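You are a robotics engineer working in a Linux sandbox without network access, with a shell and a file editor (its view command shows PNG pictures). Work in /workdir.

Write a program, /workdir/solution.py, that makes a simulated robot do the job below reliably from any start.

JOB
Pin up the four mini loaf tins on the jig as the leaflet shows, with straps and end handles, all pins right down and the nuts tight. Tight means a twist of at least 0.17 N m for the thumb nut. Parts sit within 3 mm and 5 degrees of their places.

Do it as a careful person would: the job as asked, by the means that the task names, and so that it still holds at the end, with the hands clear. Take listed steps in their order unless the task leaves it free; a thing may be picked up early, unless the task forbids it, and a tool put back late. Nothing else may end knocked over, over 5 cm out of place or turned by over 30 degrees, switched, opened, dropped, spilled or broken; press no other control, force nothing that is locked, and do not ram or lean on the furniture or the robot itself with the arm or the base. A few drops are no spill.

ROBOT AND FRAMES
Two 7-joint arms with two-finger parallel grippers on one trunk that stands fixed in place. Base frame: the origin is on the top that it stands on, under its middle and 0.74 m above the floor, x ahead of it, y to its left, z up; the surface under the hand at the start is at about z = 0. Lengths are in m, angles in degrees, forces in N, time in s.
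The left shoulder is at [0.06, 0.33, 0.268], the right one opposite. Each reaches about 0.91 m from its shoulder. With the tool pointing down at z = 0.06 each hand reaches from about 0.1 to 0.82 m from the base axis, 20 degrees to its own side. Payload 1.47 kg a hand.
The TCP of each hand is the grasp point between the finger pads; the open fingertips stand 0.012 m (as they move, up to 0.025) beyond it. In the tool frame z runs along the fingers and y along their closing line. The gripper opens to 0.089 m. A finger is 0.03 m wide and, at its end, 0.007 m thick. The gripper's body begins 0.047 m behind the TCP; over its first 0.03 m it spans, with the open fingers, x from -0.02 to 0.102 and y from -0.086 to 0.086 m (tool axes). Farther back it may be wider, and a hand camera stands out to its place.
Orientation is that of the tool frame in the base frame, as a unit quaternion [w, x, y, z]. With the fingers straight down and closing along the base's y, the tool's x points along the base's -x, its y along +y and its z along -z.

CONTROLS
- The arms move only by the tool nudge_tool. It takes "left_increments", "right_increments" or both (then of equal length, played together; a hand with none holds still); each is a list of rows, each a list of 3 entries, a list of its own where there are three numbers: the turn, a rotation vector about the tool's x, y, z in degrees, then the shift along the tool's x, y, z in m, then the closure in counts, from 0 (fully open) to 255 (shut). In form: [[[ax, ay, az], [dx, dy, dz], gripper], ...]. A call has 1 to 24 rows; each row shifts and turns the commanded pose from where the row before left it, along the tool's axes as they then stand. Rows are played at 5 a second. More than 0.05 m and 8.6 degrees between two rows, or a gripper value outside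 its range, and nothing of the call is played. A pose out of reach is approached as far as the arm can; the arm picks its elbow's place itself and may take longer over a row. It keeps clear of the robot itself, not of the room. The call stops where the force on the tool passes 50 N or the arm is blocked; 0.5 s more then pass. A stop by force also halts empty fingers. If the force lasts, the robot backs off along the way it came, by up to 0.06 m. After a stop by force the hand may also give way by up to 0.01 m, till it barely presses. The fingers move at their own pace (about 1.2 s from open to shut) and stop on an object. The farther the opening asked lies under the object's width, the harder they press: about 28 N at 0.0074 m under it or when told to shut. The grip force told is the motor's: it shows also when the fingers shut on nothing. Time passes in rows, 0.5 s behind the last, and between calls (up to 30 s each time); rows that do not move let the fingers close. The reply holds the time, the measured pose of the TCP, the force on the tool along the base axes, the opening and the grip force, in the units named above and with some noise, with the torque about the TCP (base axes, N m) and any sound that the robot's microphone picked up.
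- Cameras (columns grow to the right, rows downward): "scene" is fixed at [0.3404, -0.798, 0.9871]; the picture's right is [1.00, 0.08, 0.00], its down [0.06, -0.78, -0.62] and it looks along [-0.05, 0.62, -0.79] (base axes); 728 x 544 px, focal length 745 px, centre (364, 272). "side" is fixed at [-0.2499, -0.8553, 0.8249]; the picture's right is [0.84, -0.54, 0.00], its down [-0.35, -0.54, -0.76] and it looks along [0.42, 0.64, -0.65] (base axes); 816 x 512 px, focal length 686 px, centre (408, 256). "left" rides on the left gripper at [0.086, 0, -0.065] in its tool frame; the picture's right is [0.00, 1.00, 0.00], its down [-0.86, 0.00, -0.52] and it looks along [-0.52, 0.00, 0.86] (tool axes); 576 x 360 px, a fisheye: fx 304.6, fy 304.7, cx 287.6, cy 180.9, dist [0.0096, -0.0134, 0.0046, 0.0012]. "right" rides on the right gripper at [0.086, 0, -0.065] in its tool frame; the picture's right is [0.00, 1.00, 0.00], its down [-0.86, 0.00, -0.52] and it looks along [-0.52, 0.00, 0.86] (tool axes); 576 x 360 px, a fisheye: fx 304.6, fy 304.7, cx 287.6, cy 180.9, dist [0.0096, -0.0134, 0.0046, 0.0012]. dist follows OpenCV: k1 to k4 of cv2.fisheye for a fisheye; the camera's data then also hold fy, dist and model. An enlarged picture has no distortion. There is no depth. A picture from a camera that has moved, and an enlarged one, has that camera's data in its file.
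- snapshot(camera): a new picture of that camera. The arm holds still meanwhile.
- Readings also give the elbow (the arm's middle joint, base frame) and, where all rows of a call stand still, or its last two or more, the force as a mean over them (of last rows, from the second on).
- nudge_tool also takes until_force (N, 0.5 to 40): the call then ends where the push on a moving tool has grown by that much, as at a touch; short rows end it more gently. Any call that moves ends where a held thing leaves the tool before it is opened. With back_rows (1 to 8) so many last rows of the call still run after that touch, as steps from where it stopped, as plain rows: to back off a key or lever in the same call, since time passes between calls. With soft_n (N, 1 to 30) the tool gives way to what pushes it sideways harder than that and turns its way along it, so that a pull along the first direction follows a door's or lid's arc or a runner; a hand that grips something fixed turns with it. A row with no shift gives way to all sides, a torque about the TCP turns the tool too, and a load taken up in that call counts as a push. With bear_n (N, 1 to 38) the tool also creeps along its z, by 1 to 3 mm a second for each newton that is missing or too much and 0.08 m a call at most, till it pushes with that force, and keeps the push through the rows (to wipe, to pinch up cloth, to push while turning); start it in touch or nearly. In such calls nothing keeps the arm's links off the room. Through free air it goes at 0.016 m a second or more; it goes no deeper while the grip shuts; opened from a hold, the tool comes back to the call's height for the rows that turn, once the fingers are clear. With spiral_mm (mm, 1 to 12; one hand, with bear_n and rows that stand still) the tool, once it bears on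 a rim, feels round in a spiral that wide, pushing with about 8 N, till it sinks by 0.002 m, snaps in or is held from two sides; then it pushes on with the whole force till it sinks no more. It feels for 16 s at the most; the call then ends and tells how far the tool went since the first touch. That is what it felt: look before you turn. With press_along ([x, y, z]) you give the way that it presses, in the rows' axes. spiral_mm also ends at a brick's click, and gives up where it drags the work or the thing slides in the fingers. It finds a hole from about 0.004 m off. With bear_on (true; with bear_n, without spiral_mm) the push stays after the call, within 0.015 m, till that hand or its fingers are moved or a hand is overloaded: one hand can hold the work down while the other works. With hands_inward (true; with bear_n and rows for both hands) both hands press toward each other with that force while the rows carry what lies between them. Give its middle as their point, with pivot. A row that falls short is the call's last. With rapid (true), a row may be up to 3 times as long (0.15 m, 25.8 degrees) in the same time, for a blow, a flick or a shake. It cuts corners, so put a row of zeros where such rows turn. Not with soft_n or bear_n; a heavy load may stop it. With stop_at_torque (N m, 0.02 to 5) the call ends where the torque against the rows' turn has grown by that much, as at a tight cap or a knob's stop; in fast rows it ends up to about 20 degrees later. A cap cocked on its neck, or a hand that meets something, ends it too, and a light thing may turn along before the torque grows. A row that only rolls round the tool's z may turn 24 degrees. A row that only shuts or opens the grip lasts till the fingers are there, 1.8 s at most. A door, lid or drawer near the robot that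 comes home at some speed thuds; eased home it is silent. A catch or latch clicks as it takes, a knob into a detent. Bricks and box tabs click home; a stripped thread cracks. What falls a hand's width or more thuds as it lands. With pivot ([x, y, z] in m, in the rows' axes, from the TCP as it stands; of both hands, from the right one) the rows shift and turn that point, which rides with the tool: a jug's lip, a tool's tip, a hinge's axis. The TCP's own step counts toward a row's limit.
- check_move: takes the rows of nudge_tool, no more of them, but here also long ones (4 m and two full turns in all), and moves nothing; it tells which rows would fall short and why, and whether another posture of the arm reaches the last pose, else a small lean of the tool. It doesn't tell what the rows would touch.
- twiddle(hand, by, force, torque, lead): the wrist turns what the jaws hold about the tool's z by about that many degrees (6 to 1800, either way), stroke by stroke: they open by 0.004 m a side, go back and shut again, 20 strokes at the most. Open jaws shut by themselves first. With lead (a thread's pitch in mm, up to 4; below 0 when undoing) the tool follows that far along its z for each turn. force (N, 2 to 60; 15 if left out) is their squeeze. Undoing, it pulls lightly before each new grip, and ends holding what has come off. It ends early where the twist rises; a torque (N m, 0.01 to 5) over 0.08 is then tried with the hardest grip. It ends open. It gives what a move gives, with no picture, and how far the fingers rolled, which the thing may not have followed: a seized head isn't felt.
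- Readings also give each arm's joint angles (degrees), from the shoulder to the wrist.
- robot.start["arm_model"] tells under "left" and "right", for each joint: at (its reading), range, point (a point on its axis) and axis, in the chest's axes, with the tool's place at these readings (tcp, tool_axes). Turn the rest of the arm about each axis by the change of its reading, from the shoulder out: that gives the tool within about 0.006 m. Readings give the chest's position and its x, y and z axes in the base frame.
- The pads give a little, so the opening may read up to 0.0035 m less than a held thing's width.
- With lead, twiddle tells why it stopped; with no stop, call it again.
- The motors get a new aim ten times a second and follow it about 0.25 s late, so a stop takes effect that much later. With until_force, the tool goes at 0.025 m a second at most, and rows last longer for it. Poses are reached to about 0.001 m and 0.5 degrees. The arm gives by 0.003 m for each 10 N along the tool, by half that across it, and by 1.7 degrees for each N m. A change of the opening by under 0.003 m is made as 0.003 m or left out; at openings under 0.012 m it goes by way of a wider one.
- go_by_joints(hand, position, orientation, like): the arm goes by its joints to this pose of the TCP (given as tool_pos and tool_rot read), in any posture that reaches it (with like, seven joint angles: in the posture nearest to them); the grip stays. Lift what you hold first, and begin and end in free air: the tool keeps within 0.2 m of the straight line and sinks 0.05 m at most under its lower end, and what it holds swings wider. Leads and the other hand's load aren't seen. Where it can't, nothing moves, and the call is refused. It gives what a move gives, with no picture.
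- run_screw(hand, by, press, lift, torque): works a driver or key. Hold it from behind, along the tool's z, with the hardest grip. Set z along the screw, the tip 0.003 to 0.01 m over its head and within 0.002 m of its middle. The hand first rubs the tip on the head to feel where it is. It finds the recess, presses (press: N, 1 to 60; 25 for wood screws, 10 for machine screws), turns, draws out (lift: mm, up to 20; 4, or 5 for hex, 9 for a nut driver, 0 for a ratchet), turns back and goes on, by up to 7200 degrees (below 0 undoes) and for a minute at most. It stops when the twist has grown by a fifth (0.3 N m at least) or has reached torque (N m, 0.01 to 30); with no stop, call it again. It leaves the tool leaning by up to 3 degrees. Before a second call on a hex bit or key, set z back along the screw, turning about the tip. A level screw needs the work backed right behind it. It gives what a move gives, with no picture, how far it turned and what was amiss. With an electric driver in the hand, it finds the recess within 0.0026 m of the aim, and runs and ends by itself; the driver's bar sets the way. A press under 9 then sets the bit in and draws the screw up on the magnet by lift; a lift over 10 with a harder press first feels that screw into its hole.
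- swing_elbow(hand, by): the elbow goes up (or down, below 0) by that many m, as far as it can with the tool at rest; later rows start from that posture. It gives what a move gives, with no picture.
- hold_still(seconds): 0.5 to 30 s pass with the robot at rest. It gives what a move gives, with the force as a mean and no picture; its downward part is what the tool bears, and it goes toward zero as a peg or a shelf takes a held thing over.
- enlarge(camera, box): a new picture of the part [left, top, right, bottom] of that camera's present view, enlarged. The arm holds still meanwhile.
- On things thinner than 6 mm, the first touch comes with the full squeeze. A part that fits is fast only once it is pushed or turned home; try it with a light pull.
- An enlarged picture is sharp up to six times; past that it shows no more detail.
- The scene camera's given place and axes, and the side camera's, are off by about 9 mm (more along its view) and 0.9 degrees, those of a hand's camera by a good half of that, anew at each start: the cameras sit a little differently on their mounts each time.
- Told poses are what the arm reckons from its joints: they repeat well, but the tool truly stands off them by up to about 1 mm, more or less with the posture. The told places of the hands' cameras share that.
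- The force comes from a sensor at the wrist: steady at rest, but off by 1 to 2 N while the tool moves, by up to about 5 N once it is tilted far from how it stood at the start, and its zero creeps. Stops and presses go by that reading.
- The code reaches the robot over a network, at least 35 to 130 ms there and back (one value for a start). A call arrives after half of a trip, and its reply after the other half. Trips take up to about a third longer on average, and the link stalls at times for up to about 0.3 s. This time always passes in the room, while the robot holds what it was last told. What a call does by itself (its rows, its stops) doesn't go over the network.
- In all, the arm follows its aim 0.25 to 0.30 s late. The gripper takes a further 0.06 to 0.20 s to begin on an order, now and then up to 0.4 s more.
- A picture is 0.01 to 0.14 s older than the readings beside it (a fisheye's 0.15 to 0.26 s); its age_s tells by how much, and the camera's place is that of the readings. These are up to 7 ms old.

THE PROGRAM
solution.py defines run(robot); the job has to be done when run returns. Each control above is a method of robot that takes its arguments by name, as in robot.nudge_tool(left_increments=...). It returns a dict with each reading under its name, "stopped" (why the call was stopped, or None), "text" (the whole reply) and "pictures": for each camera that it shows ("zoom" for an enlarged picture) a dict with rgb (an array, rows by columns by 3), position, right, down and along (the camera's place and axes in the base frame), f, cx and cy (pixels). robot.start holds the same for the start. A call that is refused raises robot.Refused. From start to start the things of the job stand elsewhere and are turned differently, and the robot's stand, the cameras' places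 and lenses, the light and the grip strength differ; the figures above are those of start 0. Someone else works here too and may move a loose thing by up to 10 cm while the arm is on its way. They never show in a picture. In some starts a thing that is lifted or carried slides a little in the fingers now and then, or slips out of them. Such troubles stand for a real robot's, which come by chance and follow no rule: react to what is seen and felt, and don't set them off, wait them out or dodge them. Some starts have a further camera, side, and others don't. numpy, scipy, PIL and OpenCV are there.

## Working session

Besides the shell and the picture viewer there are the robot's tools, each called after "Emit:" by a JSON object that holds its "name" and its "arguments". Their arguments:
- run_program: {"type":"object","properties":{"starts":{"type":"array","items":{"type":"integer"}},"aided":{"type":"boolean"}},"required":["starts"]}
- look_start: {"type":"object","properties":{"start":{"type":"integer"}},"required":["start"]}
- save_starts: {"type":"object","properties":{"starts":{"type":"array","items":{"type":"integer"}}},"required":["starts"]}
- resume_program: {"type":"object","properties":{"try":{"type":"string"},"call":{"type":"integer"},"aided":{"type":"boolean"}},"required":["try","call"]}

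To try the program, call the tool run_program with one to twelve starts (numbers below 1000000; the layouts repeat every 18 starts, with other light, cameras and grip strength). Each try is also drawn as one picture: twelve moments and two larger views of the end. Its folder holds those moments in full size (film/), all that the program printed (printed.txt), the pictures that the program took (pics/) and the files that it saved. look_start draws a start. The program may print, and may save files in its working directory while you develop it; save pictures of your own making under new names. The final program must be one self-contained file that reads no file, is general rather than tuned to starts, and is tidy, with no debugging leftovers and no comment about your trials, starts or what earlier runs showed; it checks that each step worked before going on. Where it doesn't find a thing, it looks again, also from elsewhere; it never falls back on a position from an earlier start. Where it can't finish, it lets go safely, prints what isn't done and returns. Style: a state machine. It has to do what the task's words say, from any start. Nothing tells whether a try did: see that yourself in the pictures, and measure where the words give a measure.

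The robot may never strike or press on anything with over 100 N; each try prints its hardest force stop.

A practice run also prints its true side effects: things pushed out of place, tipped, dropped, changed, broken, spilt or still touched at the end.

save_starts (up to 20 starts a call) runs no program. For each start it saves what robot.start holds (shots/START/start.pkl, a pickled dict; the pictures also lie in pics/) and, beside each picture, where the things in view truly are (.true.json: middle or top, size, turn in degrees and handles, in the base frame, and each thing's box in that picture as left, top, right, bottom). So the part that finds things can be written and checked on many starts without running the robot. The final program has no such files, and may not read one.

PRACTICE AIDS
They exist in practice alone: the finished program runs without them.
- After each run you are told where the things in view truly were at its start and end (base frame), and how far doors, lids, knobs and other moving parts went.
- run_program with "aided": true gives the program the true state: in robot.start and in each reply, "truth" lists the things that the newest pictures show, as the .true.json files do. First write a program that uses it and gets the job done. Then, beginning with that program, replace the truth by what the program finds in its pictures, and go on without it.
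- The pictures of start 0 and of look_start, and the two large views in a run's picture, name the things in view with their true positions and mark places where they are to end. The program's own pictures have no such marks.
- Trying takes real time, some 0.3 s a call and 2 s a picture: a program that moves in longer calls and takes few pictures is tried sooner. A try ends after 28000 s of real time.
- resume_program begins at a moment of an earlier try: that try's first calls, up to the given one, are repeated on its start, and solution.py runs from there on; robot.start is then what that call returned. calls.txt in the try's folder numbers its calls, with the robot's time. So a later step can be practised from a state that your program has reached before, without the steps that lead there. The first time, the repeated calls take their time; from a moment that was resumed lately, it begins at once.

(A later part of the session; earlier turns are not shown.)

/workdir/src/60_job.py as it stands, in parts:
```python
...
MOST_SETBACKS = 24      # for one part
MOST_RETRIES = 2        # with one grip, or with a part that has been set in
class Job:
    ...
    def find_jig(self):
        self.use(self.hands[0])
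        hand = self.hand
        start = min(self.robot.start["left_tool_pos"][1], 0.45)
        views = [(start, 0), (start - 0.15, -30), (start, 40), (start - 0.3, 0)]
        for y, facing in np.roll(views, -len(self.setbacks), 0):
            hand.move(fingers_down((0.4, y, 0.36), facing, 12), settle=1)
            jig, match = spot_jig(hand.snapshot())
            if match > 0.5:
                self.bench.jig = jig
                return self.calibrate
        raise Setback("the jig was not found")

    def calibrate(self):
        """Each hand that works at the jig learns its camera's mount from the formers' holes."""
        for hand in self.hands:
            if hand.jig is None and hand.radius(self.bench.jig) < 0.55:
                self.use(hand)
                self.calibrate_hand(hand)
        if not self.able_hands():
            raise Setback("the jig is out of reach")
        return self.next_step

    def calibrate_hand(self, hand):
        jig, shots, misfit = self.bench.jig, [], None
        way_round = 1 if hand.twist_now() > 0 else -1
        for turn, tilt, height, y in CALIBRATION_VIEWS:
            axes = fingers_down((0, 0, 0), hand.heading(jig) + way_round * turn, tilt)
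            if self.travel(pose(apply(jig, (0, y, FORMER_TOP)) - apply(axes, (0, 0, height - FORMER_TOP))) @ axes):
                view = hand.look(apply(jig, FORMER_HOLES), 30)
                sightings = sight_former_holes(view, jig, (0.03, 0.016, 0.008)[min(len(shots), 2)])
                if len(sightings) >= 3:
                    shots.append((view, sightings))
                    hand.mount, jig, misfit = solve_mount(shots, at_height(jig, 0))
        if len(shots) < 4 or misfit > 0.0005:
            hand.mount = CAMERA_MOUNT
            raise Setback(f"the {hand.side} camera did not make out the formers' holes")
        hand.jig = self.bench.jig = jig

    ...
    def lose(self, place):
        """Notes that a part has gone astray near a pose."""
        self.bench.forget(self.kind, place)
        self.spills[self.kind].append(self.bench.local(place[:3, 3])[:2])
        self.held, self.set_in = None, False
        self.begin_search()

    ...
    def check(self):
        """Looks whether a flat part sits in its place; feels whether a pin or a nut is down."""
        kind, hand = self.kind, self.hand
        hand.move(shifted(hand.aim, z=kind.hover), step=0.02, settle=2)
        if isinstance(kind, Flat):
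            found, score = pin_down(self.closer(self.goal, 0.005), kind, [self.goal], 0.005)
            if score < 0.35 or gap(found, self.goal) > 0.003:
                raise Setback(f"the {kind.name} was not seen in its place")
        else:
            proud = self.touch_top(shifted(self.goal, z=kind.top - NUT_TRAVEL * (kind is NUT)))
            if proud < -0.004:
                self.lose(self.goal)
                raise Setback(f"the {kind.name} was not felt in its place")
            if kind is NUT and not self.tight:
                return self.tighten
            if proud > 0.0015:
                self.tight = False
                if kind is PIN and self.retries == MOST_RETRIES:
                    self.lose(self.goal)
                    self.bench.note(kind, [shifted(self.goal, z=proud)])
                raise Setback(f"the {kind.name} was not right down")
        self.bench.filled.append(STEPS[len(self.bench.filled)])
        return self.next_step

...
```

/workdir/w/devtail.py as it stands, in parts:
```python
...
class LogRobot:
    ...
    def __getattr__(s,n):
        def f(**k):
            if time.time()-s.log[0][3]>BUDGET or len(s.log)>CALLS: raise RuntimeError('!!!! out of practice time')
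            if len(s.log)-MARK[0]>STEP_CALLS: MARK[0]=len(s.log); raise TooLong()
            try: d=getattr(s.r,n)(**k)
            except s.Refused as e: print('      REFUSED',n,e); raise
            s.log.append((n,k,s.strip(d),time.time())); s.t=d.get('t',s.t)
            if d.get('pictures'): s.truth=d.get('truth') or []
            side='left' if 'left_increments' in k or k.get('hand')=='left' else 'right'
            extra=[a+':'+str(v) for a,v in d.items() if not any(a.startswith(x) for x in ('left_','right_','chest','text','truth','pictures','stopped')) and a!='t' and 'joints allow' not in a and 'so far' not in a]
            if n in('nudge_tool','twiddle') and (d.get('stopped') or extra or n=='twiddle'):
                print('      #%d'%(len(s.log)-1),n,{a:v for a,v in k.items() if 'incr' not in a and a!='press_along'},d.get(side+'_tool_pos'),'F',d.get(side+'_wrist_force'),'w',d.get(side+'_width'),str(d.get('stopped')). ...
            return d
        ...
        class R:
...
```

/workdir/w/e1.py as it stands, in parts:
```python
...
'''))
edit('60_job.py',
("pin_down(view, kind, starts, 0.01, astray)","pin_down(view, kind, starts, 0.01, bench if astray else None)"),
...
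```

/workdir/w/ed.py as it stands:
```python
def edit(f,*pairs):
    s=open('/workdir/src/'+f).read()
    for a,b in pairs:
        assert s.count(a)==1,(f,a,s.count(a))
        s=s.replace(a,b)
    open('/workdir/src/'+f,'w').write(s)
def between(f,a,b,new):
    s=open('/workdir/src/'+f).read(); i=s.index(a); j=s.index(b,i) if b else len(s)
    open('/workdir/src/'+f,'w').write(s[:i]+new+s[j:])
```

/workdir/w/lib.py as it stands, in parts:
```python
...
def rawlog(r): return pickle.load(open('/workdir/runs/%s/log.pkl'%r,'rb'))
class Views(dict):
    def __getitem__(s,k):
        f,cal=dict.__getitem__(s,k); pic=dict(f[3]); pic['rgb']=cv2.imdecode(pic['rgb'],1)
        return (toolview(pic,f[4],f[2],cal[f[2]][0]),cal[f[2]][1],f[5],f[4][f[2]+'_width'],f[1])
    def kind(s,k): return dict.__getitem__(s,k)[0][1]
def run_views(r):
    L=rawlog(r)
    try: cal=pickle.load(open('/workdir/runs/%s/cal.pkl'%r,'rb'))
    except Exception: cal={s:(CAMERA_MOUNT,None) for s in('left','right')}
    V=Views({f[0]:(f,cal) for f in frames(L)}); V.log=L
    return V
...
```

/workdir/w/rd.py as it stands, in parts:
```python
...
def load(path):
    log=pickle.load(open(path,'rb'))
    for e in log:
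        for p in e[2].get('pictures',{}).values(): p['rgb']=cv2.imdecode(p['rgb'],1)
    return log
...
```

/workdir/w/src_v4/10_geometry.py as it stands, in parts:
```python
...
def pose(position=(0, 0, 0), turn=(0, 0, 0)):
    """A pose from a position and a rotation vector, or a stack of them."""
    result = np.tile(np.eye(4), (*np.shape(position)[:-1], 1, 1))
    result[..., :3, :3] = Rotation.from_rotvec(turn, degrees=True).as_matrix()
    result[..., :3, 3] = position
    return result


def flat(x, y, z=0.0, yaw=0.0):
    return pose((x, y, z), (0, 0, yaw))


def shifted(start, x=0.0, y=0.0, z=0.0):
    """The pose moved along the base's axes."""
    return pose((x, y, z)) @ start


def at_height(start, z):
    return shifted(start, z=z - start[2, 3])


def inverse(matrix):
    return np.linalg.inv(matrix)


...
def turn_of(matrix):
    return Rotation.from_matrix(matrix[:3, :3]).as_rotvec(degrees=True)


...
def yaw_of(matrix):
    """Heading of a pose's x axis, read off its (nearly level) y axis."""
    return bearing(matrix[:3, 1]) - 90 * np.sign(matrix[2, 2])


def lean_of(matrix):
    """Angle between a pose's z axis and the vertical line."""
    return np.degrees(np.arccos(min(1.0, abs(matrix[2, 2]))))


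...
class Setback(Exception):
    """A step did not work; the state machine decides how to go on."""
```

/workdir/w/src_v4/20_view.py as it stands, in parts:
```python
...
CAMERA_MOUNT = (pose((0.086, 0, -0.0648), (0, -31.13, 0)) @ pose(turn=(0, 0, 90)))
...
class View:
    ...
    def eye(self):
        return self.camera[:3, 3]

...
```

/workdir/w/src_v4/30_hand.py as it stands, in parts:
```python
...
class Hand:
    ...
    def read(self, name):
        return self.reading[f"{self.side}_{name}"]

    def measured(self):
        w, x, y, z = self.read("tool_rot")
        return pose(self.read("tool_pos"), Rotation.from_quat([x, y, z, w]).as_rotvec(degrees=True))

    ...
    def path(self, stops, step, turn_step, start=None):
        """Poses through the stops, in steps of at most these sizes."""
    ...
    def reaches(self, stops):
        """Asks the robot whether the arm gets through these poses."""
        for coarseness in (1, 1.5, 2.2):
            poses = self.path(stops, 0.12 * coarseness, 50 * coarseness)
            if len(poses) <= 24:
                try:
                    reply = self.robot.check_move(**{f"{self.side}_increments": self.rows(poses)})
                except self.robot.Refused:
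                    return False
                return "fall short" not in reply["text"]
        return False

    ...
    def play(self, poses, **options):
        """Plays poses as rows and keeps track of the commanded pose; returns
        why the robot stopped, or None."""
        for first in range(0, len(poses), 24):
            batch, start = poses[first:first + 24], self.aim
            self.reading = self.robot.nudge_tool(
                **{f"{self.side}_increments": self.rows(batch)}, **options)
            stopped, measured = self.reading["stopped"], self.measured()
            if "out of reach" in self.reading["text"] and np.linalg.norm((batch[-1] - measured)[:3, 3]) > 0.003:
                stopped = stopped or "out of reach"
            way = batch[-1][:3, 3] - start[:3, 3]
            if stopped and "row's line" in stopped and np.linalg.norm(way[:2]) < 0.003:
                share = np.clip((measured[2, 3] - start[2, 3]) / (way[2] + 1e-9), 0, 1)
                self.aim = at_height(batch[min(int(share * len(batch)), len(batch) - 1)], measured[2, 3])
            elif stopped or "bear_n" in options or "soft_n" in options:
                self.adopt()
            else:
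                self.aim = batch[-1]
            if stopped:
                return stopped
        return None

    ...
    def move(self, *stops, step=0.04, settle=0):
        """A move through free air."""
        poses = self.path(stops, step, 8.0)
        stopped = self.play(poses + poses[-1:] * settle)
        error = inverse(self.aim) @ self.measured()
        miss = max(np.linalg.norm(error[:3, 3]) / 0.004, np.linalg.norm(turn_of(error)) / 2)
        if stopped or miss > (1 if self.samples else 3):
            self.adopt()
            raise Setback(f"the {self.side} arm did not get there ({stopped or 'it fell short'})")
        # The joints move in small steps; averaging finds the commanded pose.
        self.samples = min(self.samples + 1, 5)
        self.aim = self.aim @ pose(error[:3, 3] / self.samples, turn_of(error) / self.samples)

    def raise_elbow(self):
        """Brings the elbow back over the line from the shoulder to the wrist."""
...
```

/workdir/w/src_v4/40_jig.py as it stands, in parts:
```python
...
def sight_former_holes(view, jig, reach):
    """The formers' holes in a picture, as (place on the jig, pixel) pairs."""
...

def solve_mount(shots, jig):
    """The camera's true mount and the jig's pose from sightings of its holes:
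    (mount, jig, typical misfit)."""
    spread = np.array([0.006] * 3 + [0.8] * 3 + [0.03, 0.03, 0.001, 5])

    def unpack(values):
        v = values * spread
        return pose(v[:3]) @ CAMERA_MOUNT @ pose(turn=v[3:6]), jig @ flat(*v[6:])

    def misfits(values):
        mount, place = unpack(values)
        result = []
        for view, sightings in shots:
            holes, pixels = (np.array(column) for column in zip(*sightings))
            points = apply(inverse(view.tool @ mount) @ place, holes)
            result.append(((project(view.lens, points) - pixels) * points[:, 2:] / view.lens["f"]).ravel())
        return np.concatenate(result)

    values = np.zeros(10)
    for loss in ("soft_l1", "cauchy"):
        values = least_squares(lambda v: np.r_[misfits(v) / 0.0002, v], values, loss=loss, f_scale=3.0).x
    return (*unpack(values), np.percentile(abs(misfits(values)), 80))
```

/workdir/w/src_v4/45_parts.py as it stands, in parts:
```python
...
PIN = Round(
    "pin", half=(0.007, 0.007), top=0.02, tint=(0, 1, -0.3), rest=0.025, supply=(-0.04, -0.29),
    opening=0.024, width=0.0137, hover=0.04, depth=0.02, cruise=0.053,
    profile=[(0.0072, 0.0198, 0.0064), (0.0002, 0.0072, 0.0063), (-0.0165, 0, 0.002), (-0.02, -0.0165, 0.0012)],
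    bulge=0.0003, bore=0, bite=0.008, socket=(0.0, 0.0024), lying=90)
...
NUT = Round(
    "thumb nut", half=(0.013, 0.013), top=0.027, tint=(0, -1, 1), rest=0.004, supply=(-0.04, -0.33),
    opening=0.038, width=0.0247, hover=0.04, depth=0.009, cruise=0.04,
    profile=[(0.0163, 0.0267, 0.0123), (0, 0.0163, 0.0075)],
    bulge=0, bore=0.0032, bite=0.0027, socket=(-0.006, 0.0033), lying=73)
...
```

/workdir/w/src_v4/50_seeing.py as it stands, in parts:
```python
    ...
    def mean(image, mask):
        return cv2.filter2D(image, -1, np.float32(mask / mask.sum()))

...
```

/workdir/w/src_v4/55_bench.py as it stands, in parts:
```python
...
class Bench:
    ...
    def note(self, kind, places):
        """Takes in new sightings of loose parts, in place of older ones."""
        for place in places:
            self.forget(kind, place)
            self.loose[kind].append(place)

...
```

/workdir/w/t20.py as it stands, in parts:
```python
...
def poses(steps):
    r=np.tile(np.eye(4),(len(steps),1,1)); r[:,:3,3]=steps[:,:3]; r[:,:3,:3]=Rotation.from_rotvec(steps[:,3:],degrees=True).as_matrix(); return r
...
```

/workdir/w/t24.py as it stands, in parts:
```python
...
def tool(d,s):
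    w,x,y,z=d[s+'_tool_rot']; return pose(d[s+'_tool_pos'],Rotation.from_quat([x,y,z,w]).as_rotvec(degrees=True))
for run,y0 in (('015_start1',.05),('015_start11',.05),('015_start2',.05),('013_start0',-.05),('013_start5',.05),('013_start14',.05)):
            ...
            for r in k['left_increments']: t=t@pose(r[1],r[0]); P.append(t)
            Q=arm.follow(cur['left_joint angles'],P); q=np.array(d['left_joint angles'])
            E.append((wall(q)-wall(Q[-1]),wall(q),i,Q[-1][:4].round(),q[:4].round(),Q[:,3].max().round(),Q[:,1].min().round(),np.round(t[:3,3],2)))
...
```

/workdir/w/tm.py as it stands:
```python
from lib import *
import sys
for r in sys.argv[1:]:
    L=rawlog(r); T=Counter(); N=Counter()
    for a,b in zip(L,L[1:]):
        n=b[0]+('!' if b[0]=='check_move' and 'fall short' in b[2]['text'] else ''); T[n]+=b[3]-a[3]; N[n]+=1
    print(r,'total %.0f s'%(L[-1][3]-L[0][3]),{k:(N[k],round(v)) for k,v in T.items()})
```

```bash
cd /workdir; grep -h "calibrate_hand" runs/01[5-9]*/out.txt runs/02*/out.txt | cut -c1-120; cat > w/rows.py <<'E'
import sys; from lib import *
L=rawlog(sys.argv[1])
for i in range(int(sys.argv[2]),int(sys.argv[3])+1):
    n,k,d,_=L[i]
    side='left' if 'left_increments' in k or k.get('hand')=='left' or k.get('camera')=='left' else 'right'
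    inc=k.get(side+'_increments')
    print(i,n,side,len(inc) if inc else '',{a:v for a,v in k.items() if 'incr' not in a},d.get(side+'_tool_pos'),d.get(side+'_tool_rot'),'F',d.get(side+'_wrist_force'),d.get(side+'_joint angles'))
    if len(sys.argv)>4 or n=='check_move': print('     ',d['text'][:400].replace('\n',' | '))
E
cd w; python3 rows.py 020_start1 344 356 1 | cut -c1-420
```

```text
      #24 calibrate_hand ('left', array([ 0.3006,  0.0491, -0.0013]), np.float64(0.04))
      #43 calibrate_hand ('right', array([0.2995, 0.0503, 0.0005]), np.float64(-0.03))
      #25 calibrate_hand ('left', array([0.3   , 0.0502, 0.0006]), np.float64(0.04))
      #44 calibrate_hand ('right', array([0.3017, 0.0498, 0.0004]), np.float64(-0.12))
      #70 calibrate_hand ('left', array([0.2999, 0.2499, 0.0007]), np.float64(0.06))
      #24 calibrate_hand ('left', array([ 0.301 ,  0.4495, -0.    ]), np.float64(-0.06))
      #24 calibrate_hand ('left', array([0.3   , 0.4492, 0.0008]), np.float64(-0.13))
      #25 calibrate_hand ('left', array([ 0.3002,  0.0498, -0.0003]), np.float64(0.11))
      #44 calibrate_hand ('right', array([0.3005, 0.0494, 0.0006]), np.float64(-0.38))
      #24 calibrate_hand ('left', array([0.3001, 0.2498, 0.0006]), np.float64(-0.03))
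      #24 calibrate_hand ('left', array([ 0.3002,  0.4501, -0.    ]), np.float64(-0.07))
      #24 calibrate_hand ('left', array([ 0.3007,  0.0492, -0.0014]), np.float64(-0.07))
      #54 calibrate_hand ('right', array([0.2995, 0.0501, 0.    ]), np.float64(0.01))
      #24 calibrate_hand ('left', array([0.3001, 0.25  , 0.0008]), np.float64(0.05))
      #44 calibrate_hand ('left', array([0.301 , 0.4495, 0.0012]), np.float64(-0.16))
      #25 calibrate_hand ('left', array([ 0.3002,  0.0498, -0.0003]), np.float64(0.03))
      #45 calibrate_hand ('right', array([0.3006, 0.0493, 0.0006]), np.float64(-0.19))
      #24 calibrate_hand ('left', array([ 0.3007,  0.0494, -0.0008]), np.float64(-0.08))
      #44 calibrate_hand ('right', array([ 0.2994,  0.0501, -0.0001]), np.float64(0.1))
      #24 calibrate_hand ('left', array([0.3   , 0.25  , 0.0008]), np.float64(-0.05))
      #24 calibrate_hand ('left', array([ 0.3006,  0.0492, -0.0012]), np.float64(0.01))
      #44 calibrate_hand ('right', array([0.2994, 0.0501, 0.0002]), np.float64(0.09))
      #25 calibrate_hand ('left', array([0.3   , 0.0501, 0.0004]), np.float64(0.0))
      #45 calibrate_hand ('right', array([0.3017, 0.0498, 0.0004]), np.float64(-0.21))
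      #24 calibrate_hand ('left', array([ 0.3007,  0.0493, -0.0016]), np.float64(0.04))
      #55 calibrate_hand ('right', array([0.2994, 0.0502, 0.0003]), np.float64(0.03))
      #25 calibrate_hand ('left', array([ 0.3   ,  0.0501, -0.0003]), np.float64(0.11))
      #45 calibrate_hand ('right', array([0.3016, 0.0498, 0.0001]), np.float64(-0.16))
344 nudge_tool left 1 {} [0.2384, -0.2075, 0.0798] [0.001, 0.924, -0.383, -0.001] F [-0.5, 0.2, 0.3] [47.6, 31.5, 27.4, 103.5, -18.3, 49.5, 38.6]
      t: 472.5 | left_tool_pos: [0.2384, -0.2075, 0.0798] | left_tool_rot: [0.001, 0.924, -0.383, -0.001] | left_wrist_force: [-0.5, 0.2, 0.3] | left_moment: [-0.05, -0.06, -0.01] | left_width: 0.0241 | left_grip_force: 0.0 | left_joint angles: [47.6, 31.5, 27.4, 103.5, -18.3, 49.5, 38.6] | left_elbow: [0.1719, 0.1709, 0.4929] | right_tool_pos: [0.3103, -0.5692, 0.4197] | right_tool_rot: [0.0, 0.924, -0.383, 0.001] |
345 nudge_tool left 9 {'until_force': 5} [0.2393, -0.2075, 0.0554] [0.001, 0.924, -0.383, -0.001] F [-0.2, -0.1, 0.2] [48.3, 34.0, 26.2, 103.9, -19.7, 46.7, 39.4]
      t: 474.9 | left_tool_pos: [0.2393, -0.2075, 0.0554] | left_tool_rot: [0.001, 0.924, -0.383, -0.001] | left_wrist_force: [-0.2, -0.1, 0.2] | left_moment: [0.0, -0.03, 0.0] | left_width: 0.0241 | left_grip_force: 0.0 | left_joint angles: [48.3, 34.0, 26.2, 103.9, -19.7, 46.7, 39.4] | left_elbow: [0.1779, 0.1629, 0.485] | right_tool_pos: [0.3104, -0.5692, 0.4197] | right_tool_rot: [0.0, 0.924, -0.383, 0.001] | rig
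346 nudge_tool left 1 {} [0.2393, -0.2075, 0.0551] [0.001, 0.924, -0.383, -0.001] F [-0.2, 0.0, 0.1] [48.3, 34.0, 26.2, 104.0, -19.7, 46.6, 39.4]
      t: 476.1 | left_tool_pos: [0.2393, -0.2075, 0.0551] | left_tool_rot: [0.001, 0.924, -0.383, -0.001] | left_wrist_force: [-0.2, 0.0, 0.1] | left_mean force: [-0.15, -0.07, 0.31] | left_moment: [-0.02, -0.02, 0.0] | left_width: 0.0137 | left_grip_force: 28.4 | left_joint angles: [48.3, 34.0, 26.2, 104.0, -19.7, 46.6, 39.4] | left_elbow: [0.1779, 0.1631, 0.4841] | right_tool_pos: [0.3104, -0.5692, 0.4197] | right_
347 nudge_tool left 4 {} [0.2394, -0.2071, 0.1032] [0.001, 0.924, -0.383, -0.001] F [-0.2, 0.1, 0.0] [47.0, 29.3, 28.1, 102.7, -16.8, 52.3, 37.5]
      t: 477.5 | left_tool_pos: [0.2394, -0.2071, 0.1032] | left_tool_rot: [0.001, 0.924, -0.383, -0.001] | left_wrist_force: [-0.2, 0.1, 0.0] | left_moment: [-0.04, -0.03, 0.0] | left_width: 0.0137 | left_grip_force: 28.2 | left_joint angles: [47.0, 29.3, 28.1, 102.7, -16.8, 52.3, 37.5] | left_elbow: [0.1672, 0.1788, 0.501] | right_tool_pos: [0.3104, -0.5692, 0.4197] | right_tool_rot: [0.0, 0.924, -0.383, 0.001] | r
348 check_move left 3 {} None None F None None
      every row is in reach
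349 nudge_tool left 10 {} [0.2721, -0.0712, 0.1289] [0.002, 0.924, -0.382, 0.006] F [2.4, 0.2, 16.6] [32.6, 5.0, 29.8, 129.5, -3.8, 45.6, 20.1]
      t: 480.2 | left_tool_pos: [0.2721, -0.0712, 0.1289] | left_tool_rot: [0.002, 0.924, -0.382, 0.006] | left_wrist_force: [2.4, 0.2, 16.6] | left_mean force: [2.13, 0.16, 16.17] | left_moment: [0.08, -0.03, -0.02] | left_width: 0.0137 | left_grip_force: 28.2 | left_joint angles: [32.6, 5.0, 29.8, 129.5, -3.8, 45.6, 20.1] | left_elbow: [0.105, 0.27, 0.5561] | right_tool_pos: [0.3103, -0.5692, 0.4197] | right_tool_r
350 nudge_tool left 1 {} [0.2718, -0.0712, 0.1287] [0.002, 0.924, -0.382, 0.006] F [1.9, -0.1, 16.3] [32.6, 5.0, 29.8, 129.5, -3.8, 45.6, 20.1]
      t: 481.0 | left_tool_pos: [0.2718, -0.0712, 0.1287] | left_tool_rot: [0.002, 0.924, -0.382, 0.006] | left_wrist_force: [1.9, -0.1, 16.3] | left_mean force: [1.96, 0.09, 16.33] | left_moment: [0.09, -0.04, -0.01] | left_width: 0.0137 | left_grip_force: 27.7 | left_joint angles: [32.6, 5.0, 29.8, 129.5, -3.8, 45.6, 20.1] | left_elbow: [0.1059, 0.2698, 0.5561] | right_tool_pos: [0.3103, -0.5692, 0.4197] | right_to
351 nudge_tool left 2 {} [0.2684, -0.0675, 0.1332] [0.0, 0.924, -0.383, -0.002] F [-0.3, -0.1, 0.0] [32.5, 4.0, 30.0, 129.5, -2.6, 47.2, 19.3]
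      t: 482.0 | left_tool_pos: [0.2684, -0.0675, 0.1332] | left_tool_rot: [0.0, 0.924, -0.383, -0.002] | left_wrist_force: [-0.3, -0.1, 0.0] | left_moment: [0.0, -0.04, 0.0] | left_width: 0.0137 | left_grip_force: 28.5 | left_joint angles: [32.5, 4.0, 30.0, 129.5, -2.6, 47.2, 19.3] | left_elbow: [0.1009, 0.2719, 0.5569] | right_tool_pos: [0.3104, -0.5692, 0.4197] | right_tool_rot: [0.0, 0.924, -0.383, 0.001] | right
352 check_move left 2 {} None None F None None
      every row is in reach
353 nudge_tool left 5 {} [0.2687, -0.0684, 0.1199] [0.003, 0.924, -0.383, 0.0] F [-0.1, 0.0, -0.3] [32.5, 5.6, 29.9, 130.5, -3.6, 44.5, 20.0]
      t: 483.7 | left_tool_pos: [0.2687, -0.0684, 0.1199] | left_tool_rot: [0.003, 0.924, -0.383, 0.0] | left_wrist_force: [-0.1, 0.0, -0.3] | left_mean force: [-0.09, -0.05, -0.14] | left_moment: [-0.02, 0.0, 0.0] | left_width: 0.0137 | left_grip_force: 27.7 | left_joint angles: [32.5, 5.6, 29.9, 130.5, -3.6, 44.5, 20.0] | left_elbow: [0.108, 0.268, 0.555] | right_tool_pos: [0.3103, -0.5692, 0.4197] | right_tool_rot
354 enlarge left  {'camera': 'left', 'box': [215, 182, 356, 323]} None None F None None
      3.71 times; it has an f, cx and cy of its own
355 nudge_tool left 1 {} [0.2687, -0.0684, 0.1197] [0.003, 0.924, -0.383, 0.0] F [-0.2, 0.2, 0.0] [32.6, 5.6, 29.9, 130.5, -3.6, 44.5, 20.0]
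      t: 485.4 | left_tool_pos: [0.2687, -0.0684, 0.1197] | left_tool_rot: [0.003, 0.924, -0.383, 0.0] | left_wrist_force: [-0.2, 0.2, 0.0] | left_mean force: [-0.14, -0.01, -0.1] | left_moment: [-0.04, -0.01, 0.01] | left_width: 0.0137 | left_grip_force: 27.9 | left_joint angles: [32.6, 5.6, 29.9, 130.5, -3.6, 44.5, 20.0] | left_elbow: [0.108, 0.268, 0.555] | right_tool_pos: [0.3104, -0.5692, 0.4197] | right_tool_ro
356 nudge_tool left 2 {} [0.269, -0.068, 0.1346] [0.003, 0.924, -0.382, 0.001] F [-0.2, -0.1, 0.1] [32.3, 3.7, 30.1, 129.7, -2.2, 46.9, 18.9]
      t: 486.4 | left_tool_pos: [0.269, -0.068, 0.1346] | left_tool_rot: [0.003, 0.924, -0.382, 0.001] | left_wrist_force: [-0.2, -0.1, 0.1] | left_moment: [0.01, -0.04, 0.0] | left_width: 0.0137 | left_grip_force: 28.4 | left_joint angles: [32.3, 3.7, 30.1, 129.7, -2.2, 46.9, 18.9] | left_elbow: [0.0999, 0.2729, 0.558] | right_tool_pos: [0.3104, -0.5692, 0.4197] | right_tool_rot: [0.0, 0.924, -0.383, 0.001] | right_
```

```bash
cd /workdir/w; python3 rows.py 020_start11 560 566 1 | cut -c1-700 | sed 's/left_[a-z_ ]*: [^|]*| //g'; python3 tm.py 020_start11
```

```text
560 nudge_tool right 4 {} [0.3747, -0.3084, 0.0695] [-0.37, 0.235, 0.893, 0.097] F [0.0, -0.2, -0.7] [14.8, 21.8, -23.2, 122.9, 22.0, 82.2, -172.9]
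      t: 794.6 | right_tool_pos: [0.3747, -0.3084, 0.0695] | right_tool_rot: [-0.37, 0.235, 0.893, 0.097] | right_wrist_for
561 check_move right 9 {} None None F None None
      every row is in reach
562 nudge_tool right 24 {} [0.33, 0.0236, 0.1375] [0.233, 0.005, 0.973, 0.001] F [-0.1, -0.3, -0.4] [62.6, -3.2, -2.9, 141.4, -42.9, 35.4, -85.6]
      t: 800.5 | right_tool_pos: [0.33, 0.0236, 0.1375] | right_tool_rot: [0.233, 0.005, 0.973, 0.001] | right_wrist_force:
563 nudge_tool right 10 {} [0.3271, 0.2247, 0.1276] [0.233, 0.005, 0.973, 0.0] F [-0.2, -0.1, 0.0] [70.7, 28.9, 1.0, 98.9, -35.4, 49.0, -85.0]
      t: 803.0 | right_tool_pos: [0.3271, 0.2247, 0.1276] | right_tool_rot: [0.233
564 nudge_tool right 1 {} [0.3271, 0.2247, 0.1278] [0.233, 0.005, 0.973, 0.001] F [-0.2, -0.1, -0.2] [70.7, 28.9, 1.0, 98.9, -35.4, 49.0, -85.0]
      t: 803.8 | right_tool_pos: [0.3271, 0.2247, 0.1278] | right_tool_rot: [0.233
565 nudge_tool right 2 {} [0.3276, 0.2241, 0.1429] [0.233, 0.005, 0.973, 0.001] F [0.1, -0.1, -0.4] [70.4, 27.6, 1.4, 98.4, -34.8, 50.6, -86.1]
      t: 804.8 | right_tool_pos: [0.3276, 0.2241, 0.1429] | right_tool_rot: [0.233, 0.005, 0.973, 0.001] | right_wrist_force
566 check_move right 3 {} None None F None None
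      every row is in reach
020_start11 total 1133 s {'swing_elbow': (14, 24), 'nudge_tool': (374, 855), 'snapshot': (11, 22), 'check_move': (97, 59), 'enlarge': (75, 160), 'check_move!': (12, 13)}
```

```bash
cd /workdir/w; cat > q4.py <<'E'
from lib import *
L=rawlog('020_start11')
def meas(d):
    w,x,y,z=d['right_tool_rot']; return pose(d['right_tool_pos'],Rotation.from_quat([x,y,z,w]).as_rotvec(degrees=True))
P=meas(L[560][2])
for i in (562,563):
    for r in L[i][1]['right_increments']:
        P=P@pose(r[1],r[0]); print(i,np.round(P[:3,3],3),round(yaw_of(P)),round(lean_of(P)))
    e=inverse(P)@meas(L[i][2]); print(e[:3,3],turn_of(e)); print([l for l in L[i][2]['text'].split('\n') if not l.startswith(('left_','right_'))])
E
python3 q4.py
```

```text
562 [ 0.364 -0.315  0.075] 153 39
562 [ 0.355 -0.321  0.08 ] 155 34
562 [ 0.348 -0.326  0.085] 157 28
562 [ 0.343 -0.33   0.091] 160 23
562 [ 0.339 -0.333  0.096] 162 17
562 [ 0.337 -0.334  0.101] 164 11
562 [ 0.337 -0.334  0.107] 166 6
562 [ 0.336 -0.332  0.112] 169 0
562 [ 0.336 -0.328  0.117] 171 6
562 [ 0.337 -0.322  0.122] 173 11
562 [ 0.336 -0.314  0.128] 175 17
562 [ 0.336 -0.304  0.133] 178 22
562 [ 0.334 -0.292  0.138] 180 28
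562 [ 0.333 -0.263  0.138] 180 28
562 [ 0.333 -0.234  0.138] 180 28
562 [ 0.332 -0.206  0.138] 180 28
562 [ 0.331 -0.177  0.139] 180 28
562 [ 0.331 -0.148  0.139] 180 28
562 [ 0.33  -0.119  0.139] 180 28
562 [ 0.33  -0.091  0.139] 180 28
562 [ 0.329 -0.062  0.139] 180 28
562 [ 0.328 -0.033  0.139] 180 28
562 [ 0.328 -0.004  0.139] 180 28
562 [0.327 0.024 0.139] 180 28
[-0.002  -0.0007  0.0026] [0.1461 1.1123 0.4401]
['t: 800.5', "right joints allow a turn about the tool's z of: [260.0, -90.0]", 'chest position: [-0.0002, 0.0001, 0.268]', 'chest axes: [[1.0, 0.0001, 0.0], [-0.0001, 1.0, 0.0], [0.0, 0.0, 1.0]]']
563 [0.326 0.053 0.139] 180 28
563 [0.326 0.082 0.139] 180 28
563 [0.325 0.111 0.139] 180 28
563 [0.325 0.139 0.139] 180 28
563 [0.324 0.168 0.139] 180 28
563 [0.323 0.197 0.139] 180 28
563 [0.323 0.226 0.139] 180 28
563 [0.323 0.226 0.128] 180 28
563 [0.323 0.226 0.128] 180 28
563 [0.323 0.226 0.128] 180 28
[-0.0036 -0.0009  0.0026] [0.2572 1.1122 0.4123]
['t: 803.0', "right joints allow a turn about the tool's z of: [300.0, -100.0]", 'chest position: [-0.0002, 0.0001, 0.268]', 'chest axes: [[1.0, 0.0, 0.0], [0.0, 1.0, 0.0], [0.0, 0.0, 1.0]]']
```

```bash
cd /workdir/w; cat > q5.py <<'E'
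from lib import *
import sys
def meas(d,s):
    w,x,y,z=d[s+'_tool_rot']; return pose(d[s+'_tool_pos'],Rotation.from_quat([x,y,z,w]).as_rotvec(degrees=True))
def vec(M): return np.r_[M[:3,3],np.radians(turn_of(M))]
def unvec(v): return pose(v[:3],np.degrees(v[3:]))
def adj(M):
    B=inverse(M); R=B[:3,:3]; p=B[:3,3]
    return np.block([[R,np.cross(p,R.T).T],[0*R,R]])
def replay(L,mode,N=None,Q=None,N0=None):
    out=[]; st={s:dict(aim=meas(L[0][2],s),n=0,P=N0) for s in('left','right')}
    for i,(n,k,d,_) in enumerate(L[1:],1):
        if n=='twiddle' or n=='swing_elbow':
            s=k['hand']
            if n=='twiddle': st[s].update(aim=meas(d,s),n=0,P=N0)
        if n!='nudge_tool': continue
        s='left' if 'left_increments' in k else 'right'; S=st[s]; rows=k[s+'_increments']
        M=np.eye(4)
        for r in rows: M=M@pose(r[1],r[0])
        m=meas(d,s)
        if d['stopped'] or 'bear_n' in k or 'out of reach' in d['text']:
            if d['stopped'] and "row's line" in d['stopped']:
                end=S['aim']@M; S['aim']=at_height(end,m[2,3])
                if N is not None: S['P']=S['P']+np.outer(v:=np.r_[end[2,:3],0,0,0],v)*0.001**2
            else: S.update(aim=m,n=0,P=N0)
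            continue
        S['aim']=S['aim']@M
        if N is not None: A=adj(M); S['P']=A@S['P']@A.T+Q
        if 'until_force' in k or np.abs(vec(M)).max()<1e-9: continue
        e=vec(inverse(S['aim'])@m); out.append((i,np.linalg.norm(M[:3,3]),*e))
        if mode=='avg':
            S['n']=min(S['n']+1,5); S['aim']=S['aim']@unvec(e/S['n'])
        else:
            K=S['P']@np.linalg.inv(S['P']+N); S['aim']=S['aim']@unvec(K@e); S['P']=(np.eye(6)-K)@S['P']
    return np.array(out)
for r in sys.argv[1:]:
    L=rawlog(r)
    def rep(name,o):
        p=np.linalg.norm(o[:,2:5],axis=1)*1000; a=np.degrees(np.linalg.norm(o[:,5:],axis=1)); sm=o[:,1]<0.05
        print(r,name,len(o),'pos small: rms %.2f p95 %.2f max %.2f | long: rms %.2f max %.2f | ang rms %.2f max %.2f'%(np.sqrt(np.mean(p[sm]**2)),np.percentile(p[sm],95),p[sm].max(),np.sqrt(np.mean(p[~sm]**2)),p[~sm].max(),np.sqrt(np.mean(a**2)),a.max()))
    rep('avg',replay(L,'avg'))
    for sp,sa,q in((0.0006,0.25,0.1),(0.0006,0.25,0.0),(0.0006,0.25,0.3),(0.0006,0.15,0.1),(0.0006,0.5,0.1)):
        N=np.diag([sp]*3+[np.radians(sa)]*3)**2
        o=replay(L,'k',N,N*q*q,N*2); rep('kal %s'%((sp,sa,q),),o)
    print(np.round(o[:,2:].mean(0)*1000,2),np.round(o[:,2:].std(0)*1000,2))
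E
python3 q5.py 020_start11 018_start12 018_start1
```

```text
020_start11 avg 245 pos small: rms 0.90 p95 1.65 max 3.77 | long: rms 1.19 max 3.62 | ang rms 0.28 max 1.18
020_start11 kal (0.0006, 0.25, 0.1) 245 pos small: rms 0.84 p95 1.45 max 2.57 | long: rms 1.07 max 2.99 | ang rms 0.29 max 1.14
020_start11 kal (0.0006, 0.25, 0.0) 245 pos small: rms 1.51 p95 2.79 max 3.49 | long: rms 1.46 max 3.88 | ang rms 0.38 max 1.32
020_start11 kal (0.0006, 0.25, 0.3) 245 pos small: rms 0.67 p95 1.07 max 1.78 | long: rms 1.05 max 3.21 | ang rms 0.26 max 1.18
020_start11 kal (0.0006, 0.15, 0.1) 245 pos small: rms 0.91 p95 1.52 max 3.00 | long: rms 1.11 max 3.08 | ang rms 0.29 max 1.16
020_start11 kal (0.0006, 0.5, 0.1) 245 pos small: rms 0.76 p95 1.27 max 2.16 | long: rms 1.02 max 2.95 | ang rms 0.29 max 1.12
[-0.01 -0.02 -0.05  0.14  0.53 -0.06] [0.53 0.51 0.48 2.52 3.36 2.74]
018_start12 avg 226 pos small: rms 0.78 p95 1.26 max 2.90 | long: rms 0.92 max 2.12 | ang rms 0.24 max 0.59
018_start12 kal (0.0006, 0.25, 0.1) 226 pos small: rms 0.73 p95 1.03 max 2.90 | long: rms 0.85 max 1.98 | ang rms 0.24 max 0.50
018_start12 kal (0.0006, 0.25, 0.0) 226 pos small: rms 0.81 p95 1.25 max 2.90 | long: rms 0.92 max 1.98 | ang rms 0.26 max 0.50
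018_start12 kal (0.0006, 0.25, 0.3) 226 pos small: rms 0.72 p95 1.12 max 2.90 | long: rms 0.88 max 2.42 | ang rms 0.24 max 0.50
018_start12 kal (0.0006, 0.15, 0.1) 226 pos small: rms 0.74 p95 1.11 max 2.90 | long: rms 0.86 max 1.97 | ang rms 0.24 max 0.50
018_start12 kal (0.0006, 0.5, 0.1) 226 pos small: rms 0.72 p95 1.03 max 2.90 | long: rms 0.84 max 2.07 | ang rms 0.25 max 0.53
[-0.01 -0.03  0.08  0.04  0.04  0.06] [0.43 0.4  0.48 2.43 2.85 2.19]
018_start1 avg 234 pos small: rms 1.01 p95 2.16 max 3.38 | long: rms 1.12 max 3.16 | ang rms 0.26 max 0.60
018_start1 kal (0.0006, 0.25, 0.1) 234 pos small: rms 1.00 p95 2.18 max 3.38 | long: rms 0.97 max 2.96 | ang rms 0.25 max 0.55
018_start1 kal (0.0006, 0.25, 0.0) 234 pos small: rms 1.28 p95 2.73 max 3.49 | long: rms 1.22 max 4.07 | ang rms 0.27 max 0.55
018_start1 kal (0.0006, 0.25, 0.3) 234 pos small: rms 0.89 p95 1.71 max 3.38 | long: rms 0.94 max 2.91 | ang rms 0.25 max 0.54
018_start1 kal (0.0006, 0.15, 0.1) 234 pos small: rms 1.04 p95 2.26 max 3.38 | long: rms 1.01 max 3.01 | ang rms 0.25 max 0.54
018_start1 kal (0.0006, 0.5, 0.1) 234 pos small: rms 0.95 p95 2.02 max 3.38 | long: rms 0.95 max 2.94 | ang rms 0.26 max 0.62
[-0.    0.02  0.09 -0.02 -0.07  0.11] [0.57 0.5  0.56 2.54 2.64 2.55]
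```

```bash
cd /workdir/w; python3 - <<'E'
s=open('q5.py').read()
s=s.replace("""        else:
            K=""","""        elif isinstance(mode,tuple):
            cap,far,rc=mode
            if np.linalg.norm(M[:3,3])>far: S['n']=min(S['n'],0)
            S['n']=min(S['n']+1,cap); S['r']=min(S.get('r',0)+1,rc) if S['n']>1 or np.linalg.norm(M[:3,3])>far else 1
            S['aim']=S['aim']@unvec(np.r_[e[:3]/S['n'],e[3:]/S['r']])
        else:
            K=""")
s=s.replace("    for sp,sa,q in((0.0006,0.25,0.1),(0.0006,0.25,0.0),(0.0006,0.25,0.3),(0.0006,0.15,0.1),(0.0006,0.5,0.1)):","    for m in((1,9,1),(2,9,2),(3,9,3),(3,0.1,3),(3,0.2,3),(2,0.15,5),(3,0.15,5)): rep(str(m),replay(L,m))\n    for sp,sa,q in((0.0006,0.25,0.3),(0.0006,0.25,0.6)):")
open('q5.py','w').write(s)
E
python3 q5.py 020_start11 018_start12 018_start1
```

```text
020_start11 avg 245 pos small: rms 0.90 p95 1.65 max 3.77 | long: rms 1.19 max 3.62 | ang rms 0.28 max 1.18
020_start11 (1, 9, 1) 245 pos small: rms 0.73 p95 1.21 max 1.55 | long: rms 1.44 max 3.75 | ang rms 0.28 max 1.21
020_start11 (2, 9, 2) 245 pos small: rms 0.69 p95 1.15 max 1.94 | long: rms 1.21 max 3.23 | ang rms 0.26 max 1.20
020_start11 (3, 9, 3) 245 pos small: rms 0.76 p95 1.23 max 2.86 | long: rms 1.18 max 3.15 | ang rms 0.27 max 1.19
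020_start11 (3, 0.1, 3) 245 pos small: rms 0.67 p95 0.99 max 1.56 | long: rms 1.12 max 3.26 | ang rms 0.27 max 1.19
020_start11 (3, 0.2, 3) 245 pos small: rms 0.66 p95 0.99 max 1.55 | long: rms 1.11 max 3.23 | ang rms 0.27 max 1.19
020_start11 (2, 0.15, 5) 245 pos small: rms 0.66 p95 0.97 max 1.55 | long: rms 1.07 max 3.27 | ang rms 0.28 max 1.18
020_start11 (3, 0.15, 5) 245 pos small: rms 0.66 p95 1.00 max 1.55 | long: rms 1.07 max 3.25 | ang rms 0.28 max 1.18
020_start11 kal (0.0006, 0.25, 0.3) 245 pos small: rms 0.67 p95 1.07 max 1.78 | long: rms 1.05 max 3.21 | ang rms 0.26 max 1.18
020_start11 kal (0.0006, 0.25, 0.6) 245 pos small: rms 0.65 p95 0.99 max 1.54 | long: rms 1.12 max 3.28 | ang rms 0.26 max 1.19
[0.03 0.02 0.01 0.13 0.22 0.12] [0.54 0.47 0.51 2.38 2.88 2.5 ]
018_start12 avg 226 pos small: rms 0.78 p95 1.26 max 2.90 | long: rms 0.92 max 2.12 | ang rms 0.24 max 0.59
018_start12 (1, 9, 1) 226 pos small: rms 0.78 p95 1.21 max 2.90 | long: rms 1.28 max 3.97 | ang rms 0.26 max 0.62
018_start12 (2, 9, 2) 226 pos small: rms 0.73 p95 1.13 max 2.90 | long: rms 1.03 max 2.71 | ang rms 0.24 max 0.59
018_start12 (3, 9, 3) 226 pos small: rms 0.75 p95 1.20 max 2.90 | long: rms 0.96 max 2.36 | ang rms 0.24 max 0.59
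018_start12 (3, 0.1, 3) 226 pos small: rms 0.75 p95 1.16 max 2.90 | long: rms 0.94 max 2.32 | ang rms 0.24 max 0.59
018_start12 (3, 0.2, 3) 226 pos small: rms 0.73 p95 1.13 max 2.90 | long: rms 0.93 max 2.32 | ang rms 0.24 max 0.59
018_start12 (2, 0.15, 5) 226 pos small: rms 0.74 p95 1.17 max 2.90 | long: rms 0.88 max 2.24 | ang rms 0.24 max 0.59
018_start12 (3, 0.15, 5) 226 pos small: rms 0.74 p95 1.17 max 2.90 | long: rms 0.88 max 2.11 | ang rms 0.24 max 0.59
018_start12 kal (0.0006, 0.25, 0.3) 226 pos small: rms 0.72 p95 1.12 max 2.90 | long: rms 0.88 max 2.42 | ang rms 0.24 max 0.50
018_start12 kal (0.0006, 0.25, 0.6) 226 pos small: rms 0.72 p95 1.15 max 2.90 | long: rms 1.00 max 3.02 | ang rms 0.24 max 0.55
[ 0.01 -0.01  0.07  0.11  0.17 -0.07] [0.46 0.41 0.55 2.4  2.72 1.97]
018_start1 avg 234 pos small: rms 1.01 p95 2.16 max 3.38 | long: rms 1.12 max 3.16 | ang rms 0.26 max 0.60
018_start1 (1, 9, 1) 234 pos small: rms 0.91 p95 1.42 max 3.38 | long: rms 1.44 max 4.42 | ang rms 0.29 max 0.83
018_start1 (2, 9, 2) 234 pos small: rms 0.90 p95 1.82 max 3.38 | long: rms 1.14 max 3.26 | ang rms 0.26 max 0.60
018_start1 (3, 9, 3) 234 pos small: rms 0.94 p95 2.00 max 3.38 | long: rms 1.10 max 3.11 | ang rms 0.26 max 0.60
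018_start1 (3, 0.1, 3) 234 pos small: rms 0.88 p95 1.49 max 3.38 | long: rms 1.03 max 3.87 | ang rms 0.26 max 0.60
018_start1 (3, 0.2, 3) 234 pos small: rms 0.88 p95 1.52 max 3.38 | long: rms 1.03 max 3.87 | ang rms 0.26 max 0.60
018_start1 (2, 0.15, 5) 234 pos small: rms 0.87 p95 1.44 max 3.38 | long: rms 0.98 max 3.57 | ang rms 0.26 max 0.60
018_start1 (3, 0.15, 5) 234 pos small: rms 0.88 p95 1.49 max 3.38 | long: rms 0.98 max 3.57 | ang rms 0.26 max 0.60
018_start1 kal (0.0006, 0.25, 0.3) 234 pos small: rms 0.89 p95 1.71 max 3.38 | long: rms 0.94 max 2.91 | ang rms 0.25 max 0.54
018_start1 kal (0.0006, 0.25, 0.6) 234 pos small: rms 0.87 p95 1.54 max 3.38 | long: rms 1.04 max 2.92 | ang rms 0.25 max 0.59
[-0.05 -0.01  0.04 -0.14 -0.01  0.  ] [0.56 0.51 0.57 2.5  2.58 2.53]
```

```bash
cd /workdir/w; python3 - <<'E'
from ed import *
edit('40_jig.py',("[0.03, 0.03, 0.001, 5]","[0.03, 0.03, 0.0001, 5]"))
edit('30_hand.py',("""        poses = self.path(stops, step, 8.0)
        stopped = self.play(poses + poses[-1:] * settle)
        error = inverse(self.aim) @ self.measured()
        miss = max(np.linalg.norm(error[:3, 3]) / 0.004, np.linalg.norm(turn_of(error)) / 2)
""","""        poses = self.path(stops, step, 8.0)
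        length = np.linalg.norm((poses[-1] - self.aim)[:3, 3])
        stopped = self.play(poses + poses[-1:] * settle)
        error = inverse(self.aim) @ self.measured()
        miss = max(np.linalg.norm(error[:3, 3]) / (0.004 + 0.01 * length), np.linalg.norm(turn_of(error)) / 2)
"""),("""        # The joints move in small steps; averaging finds the commanded pose.
        self.samples = min(self.samples + 1, 5)
        self.aim = self.aim @ pose(error[:3, 3] / self.samples, turn_of(error) / self.samples)
""","""        # The joints move in small steps; averaging finds the commanded pose.
        self.samples = min(self.samples + 1, 5)
        trust = 1 if length > 0.15 else 1 / min(self.samples, 2)
        self.aim = self.aim @ pose(trust * error[:3, 3], turn_of(error) / self.samples)
"""))
E
cat > q6.py <<'E'
from lib import *
import sys
src=open('/workdir/src/40_jig.py').read()
for r in sys.argv[1:]:
    V=run_views(r); cal=pickle.load(open('/workdir/runs/%s/cal.pkl'%r,'rb'))
    for side in('left','right'):
        if cal[side][1] is None: continue
        ks=[k for k in V if V.kind(k)=='enlarge' and dict.__getitem__(V,k)[0][2]==side][:6]
        shots=[]
        for k in ks:
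            v=V[k][0]; s=sight_former_holes(v,cal[side][1],0.004)
            if len(s)>=3: shots.append((v,s))
        for z in('0.001','0.0003','0.0001'):
            exec(src.replace('0.0001, 5]',z+', 5]'),globals())
            m,j,mis=solve_mount(shots,at_height(cal[side][1],0))
            print(r,side,len(shots),z,'mount',np.round((m-CAMERA_MOUNT)[:3,3]*1000,1),np.round(turn_of(inverse(CAMERA_MOUNT)@m),2),'jig',np.round(j[:3,3]*1000,1),'mis %.2f'%(mis*1000))
E
python3 q6.py 020_start1 020_start11 018_start12 016_start13
```

```text
020_start1 left 6 0.001 mount [-1.4  1.5  6. ] [ 0.1  -0.55  0.04] jig [300.7  49.3  -1. ] mis 0.30
020_start1 left 6 0.0003 mount [-1.3  1.6  5.6] [ 0.1  -0.57  0.06] jig [300.7  49.3  -0.7] mis 0.28
020_start1 left 6 0.0001 mount [-1.3  1.7  5.1] [ 0.1  -0.6   0.08] jig [300.8  49.4  -0.1] mis 0.30
020_start1 right 6 0.001 mount [ 5.2  1.6 -8.6] [0.12 0.01 0.23] jig [299.3  50.2   0.3] mis 0.17
020_start1 right 6 0.0003 mount [ 5.2  1.6 -8.5] [0.12 0.01 0.23] jig [299.3  50.2   0.2] mis 0.16
020_start1 right 6 0.0001 mount [ 5.2  1.6 -8.4] [0.12 0.01 0.22] jig [299.3  50.2   0. ] mis 0.17
020_start11 left 6 0.001 mount [-9.9 -1.5  5.4] [-0.17  0.28  0.01] jig [300.   50.1  -0.3] mis 0.19
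020_start11 left 6 0.0003 mount [-9.9 -1.5  5.3] [-0.17  0.27  0.02] jig [300.   50.1  -0.2] mis 0.19
020_start11 left 6 0.0001 mount [-9.9 -1.5  5.1] [-0.17  0.27  0.03] jig [300.   50.1  -0. ] mis 0.19
020_start11 right 6 0.001 mount [ 0.9 -5.3 -2.6] [ 0.58 -0.41 -0.44] jig [301.6  49.8   0.1] mis 0.32
020_start11 right 6 0.0003 mount [ 0.9 -5.3 -2.6] [ 0.58 -0.41 -0.44] jig [301.6  49.8   0. ] mis 0.32
020_start11 right 6 0.0001 mount [ 0.9 -5.3 -2.6] [ 0.58 -0.41 -0.44] jig [301.6  49.8   0. ] mis 0.32
018_start12 left 6 0.001 mount [ 0.5 -1.2 -8.2] [-0.45 -0.07  0.27] jig [300.  249.9   0.9] mis 0.28
018_start12 left 6 0.0003 mount [ 0.5 -1.2 -7.9] [-0.46 -0.08  0.28] jig [300.  249.9   0.7] mis 0.27
018_start12 left 6 0.0001 mount [ 0.6 -1.2 -7.4] [-0.48 -0.09  0.3 ] jig [300.  250.    0.2] mis 0.28
016_start13 left 6 0.001 mount [-1.8 -1.4  2.3] [ 0.08  0.67 -0.03] jig [301.1 449.3  -0. ] mis 0.50
016_start13 left 6 0.0003 mount [-1.8 -1.5  2.3] [ 0.08  0.67 -0.03] jig [301.1 449.3  -0. ] mis 0.50
016_start13 left 6 0.0001 mount [-1.8 -1.5  2.3] [ 0.08  0.67 -0.03] jig [301.1 449.3  -0. ] mis 0.50
```

```bash
cd /workdir/w; python3 - <<'E'
from ed import *
edit('40_jig.py',("[0.03, 0.03, 0.0001, 5]","[0.03, 0.03, 5]"),("jig @ flat(*v[6:])","jig @ flat(*v[6:8], 0, v[8])"),("values = np.zeros(10)","values = np.zeros(len(spread))"))
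edit('60_job.py',("solve_mount(shots, at_height(jig, 0))","solve_mount(shots, jig)"),("misfit > 0.0005","misfit > 0.001"),
("""            if proud > 0.0015:
                self.tight = False
                if kind is PIN and self.retries == MOST_RETRIES:
                    self.lose(self.goal)
                    self.bench.note(kind, [shifted(self.goal, z=proud)])
                raise Setback(f"the {kind.name} was not right down")
""","""            if proud > 0.0022:
                self.tight = False
                self.setbacks.append(f"the {kind.name} was not right down")
                if self.retries < MOST_RETRIES:
                    return self.recover
                if kind is NUT or len(self.setbacks) >= MOST_SETBACKS:
                    return self.give_up
                self.bench.loose[kind], self.set_in = [shifted(self.goal, z=proud)], False
                return self.approach
"""))
E
grep -n "spot_jig" -A3 ../src/60_job.py | head; cd ..; w/build.sh dev "DROPS={'pin':2}; SKIP=True; LOOSE_NUTS=True"
```

```text
110:            jig, match = spot_jig(hand.snapshot())
111-            if match > 0.5:
112-                self.bench.jig = jig
113-                return self.calibrate
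2061 solution.py
```

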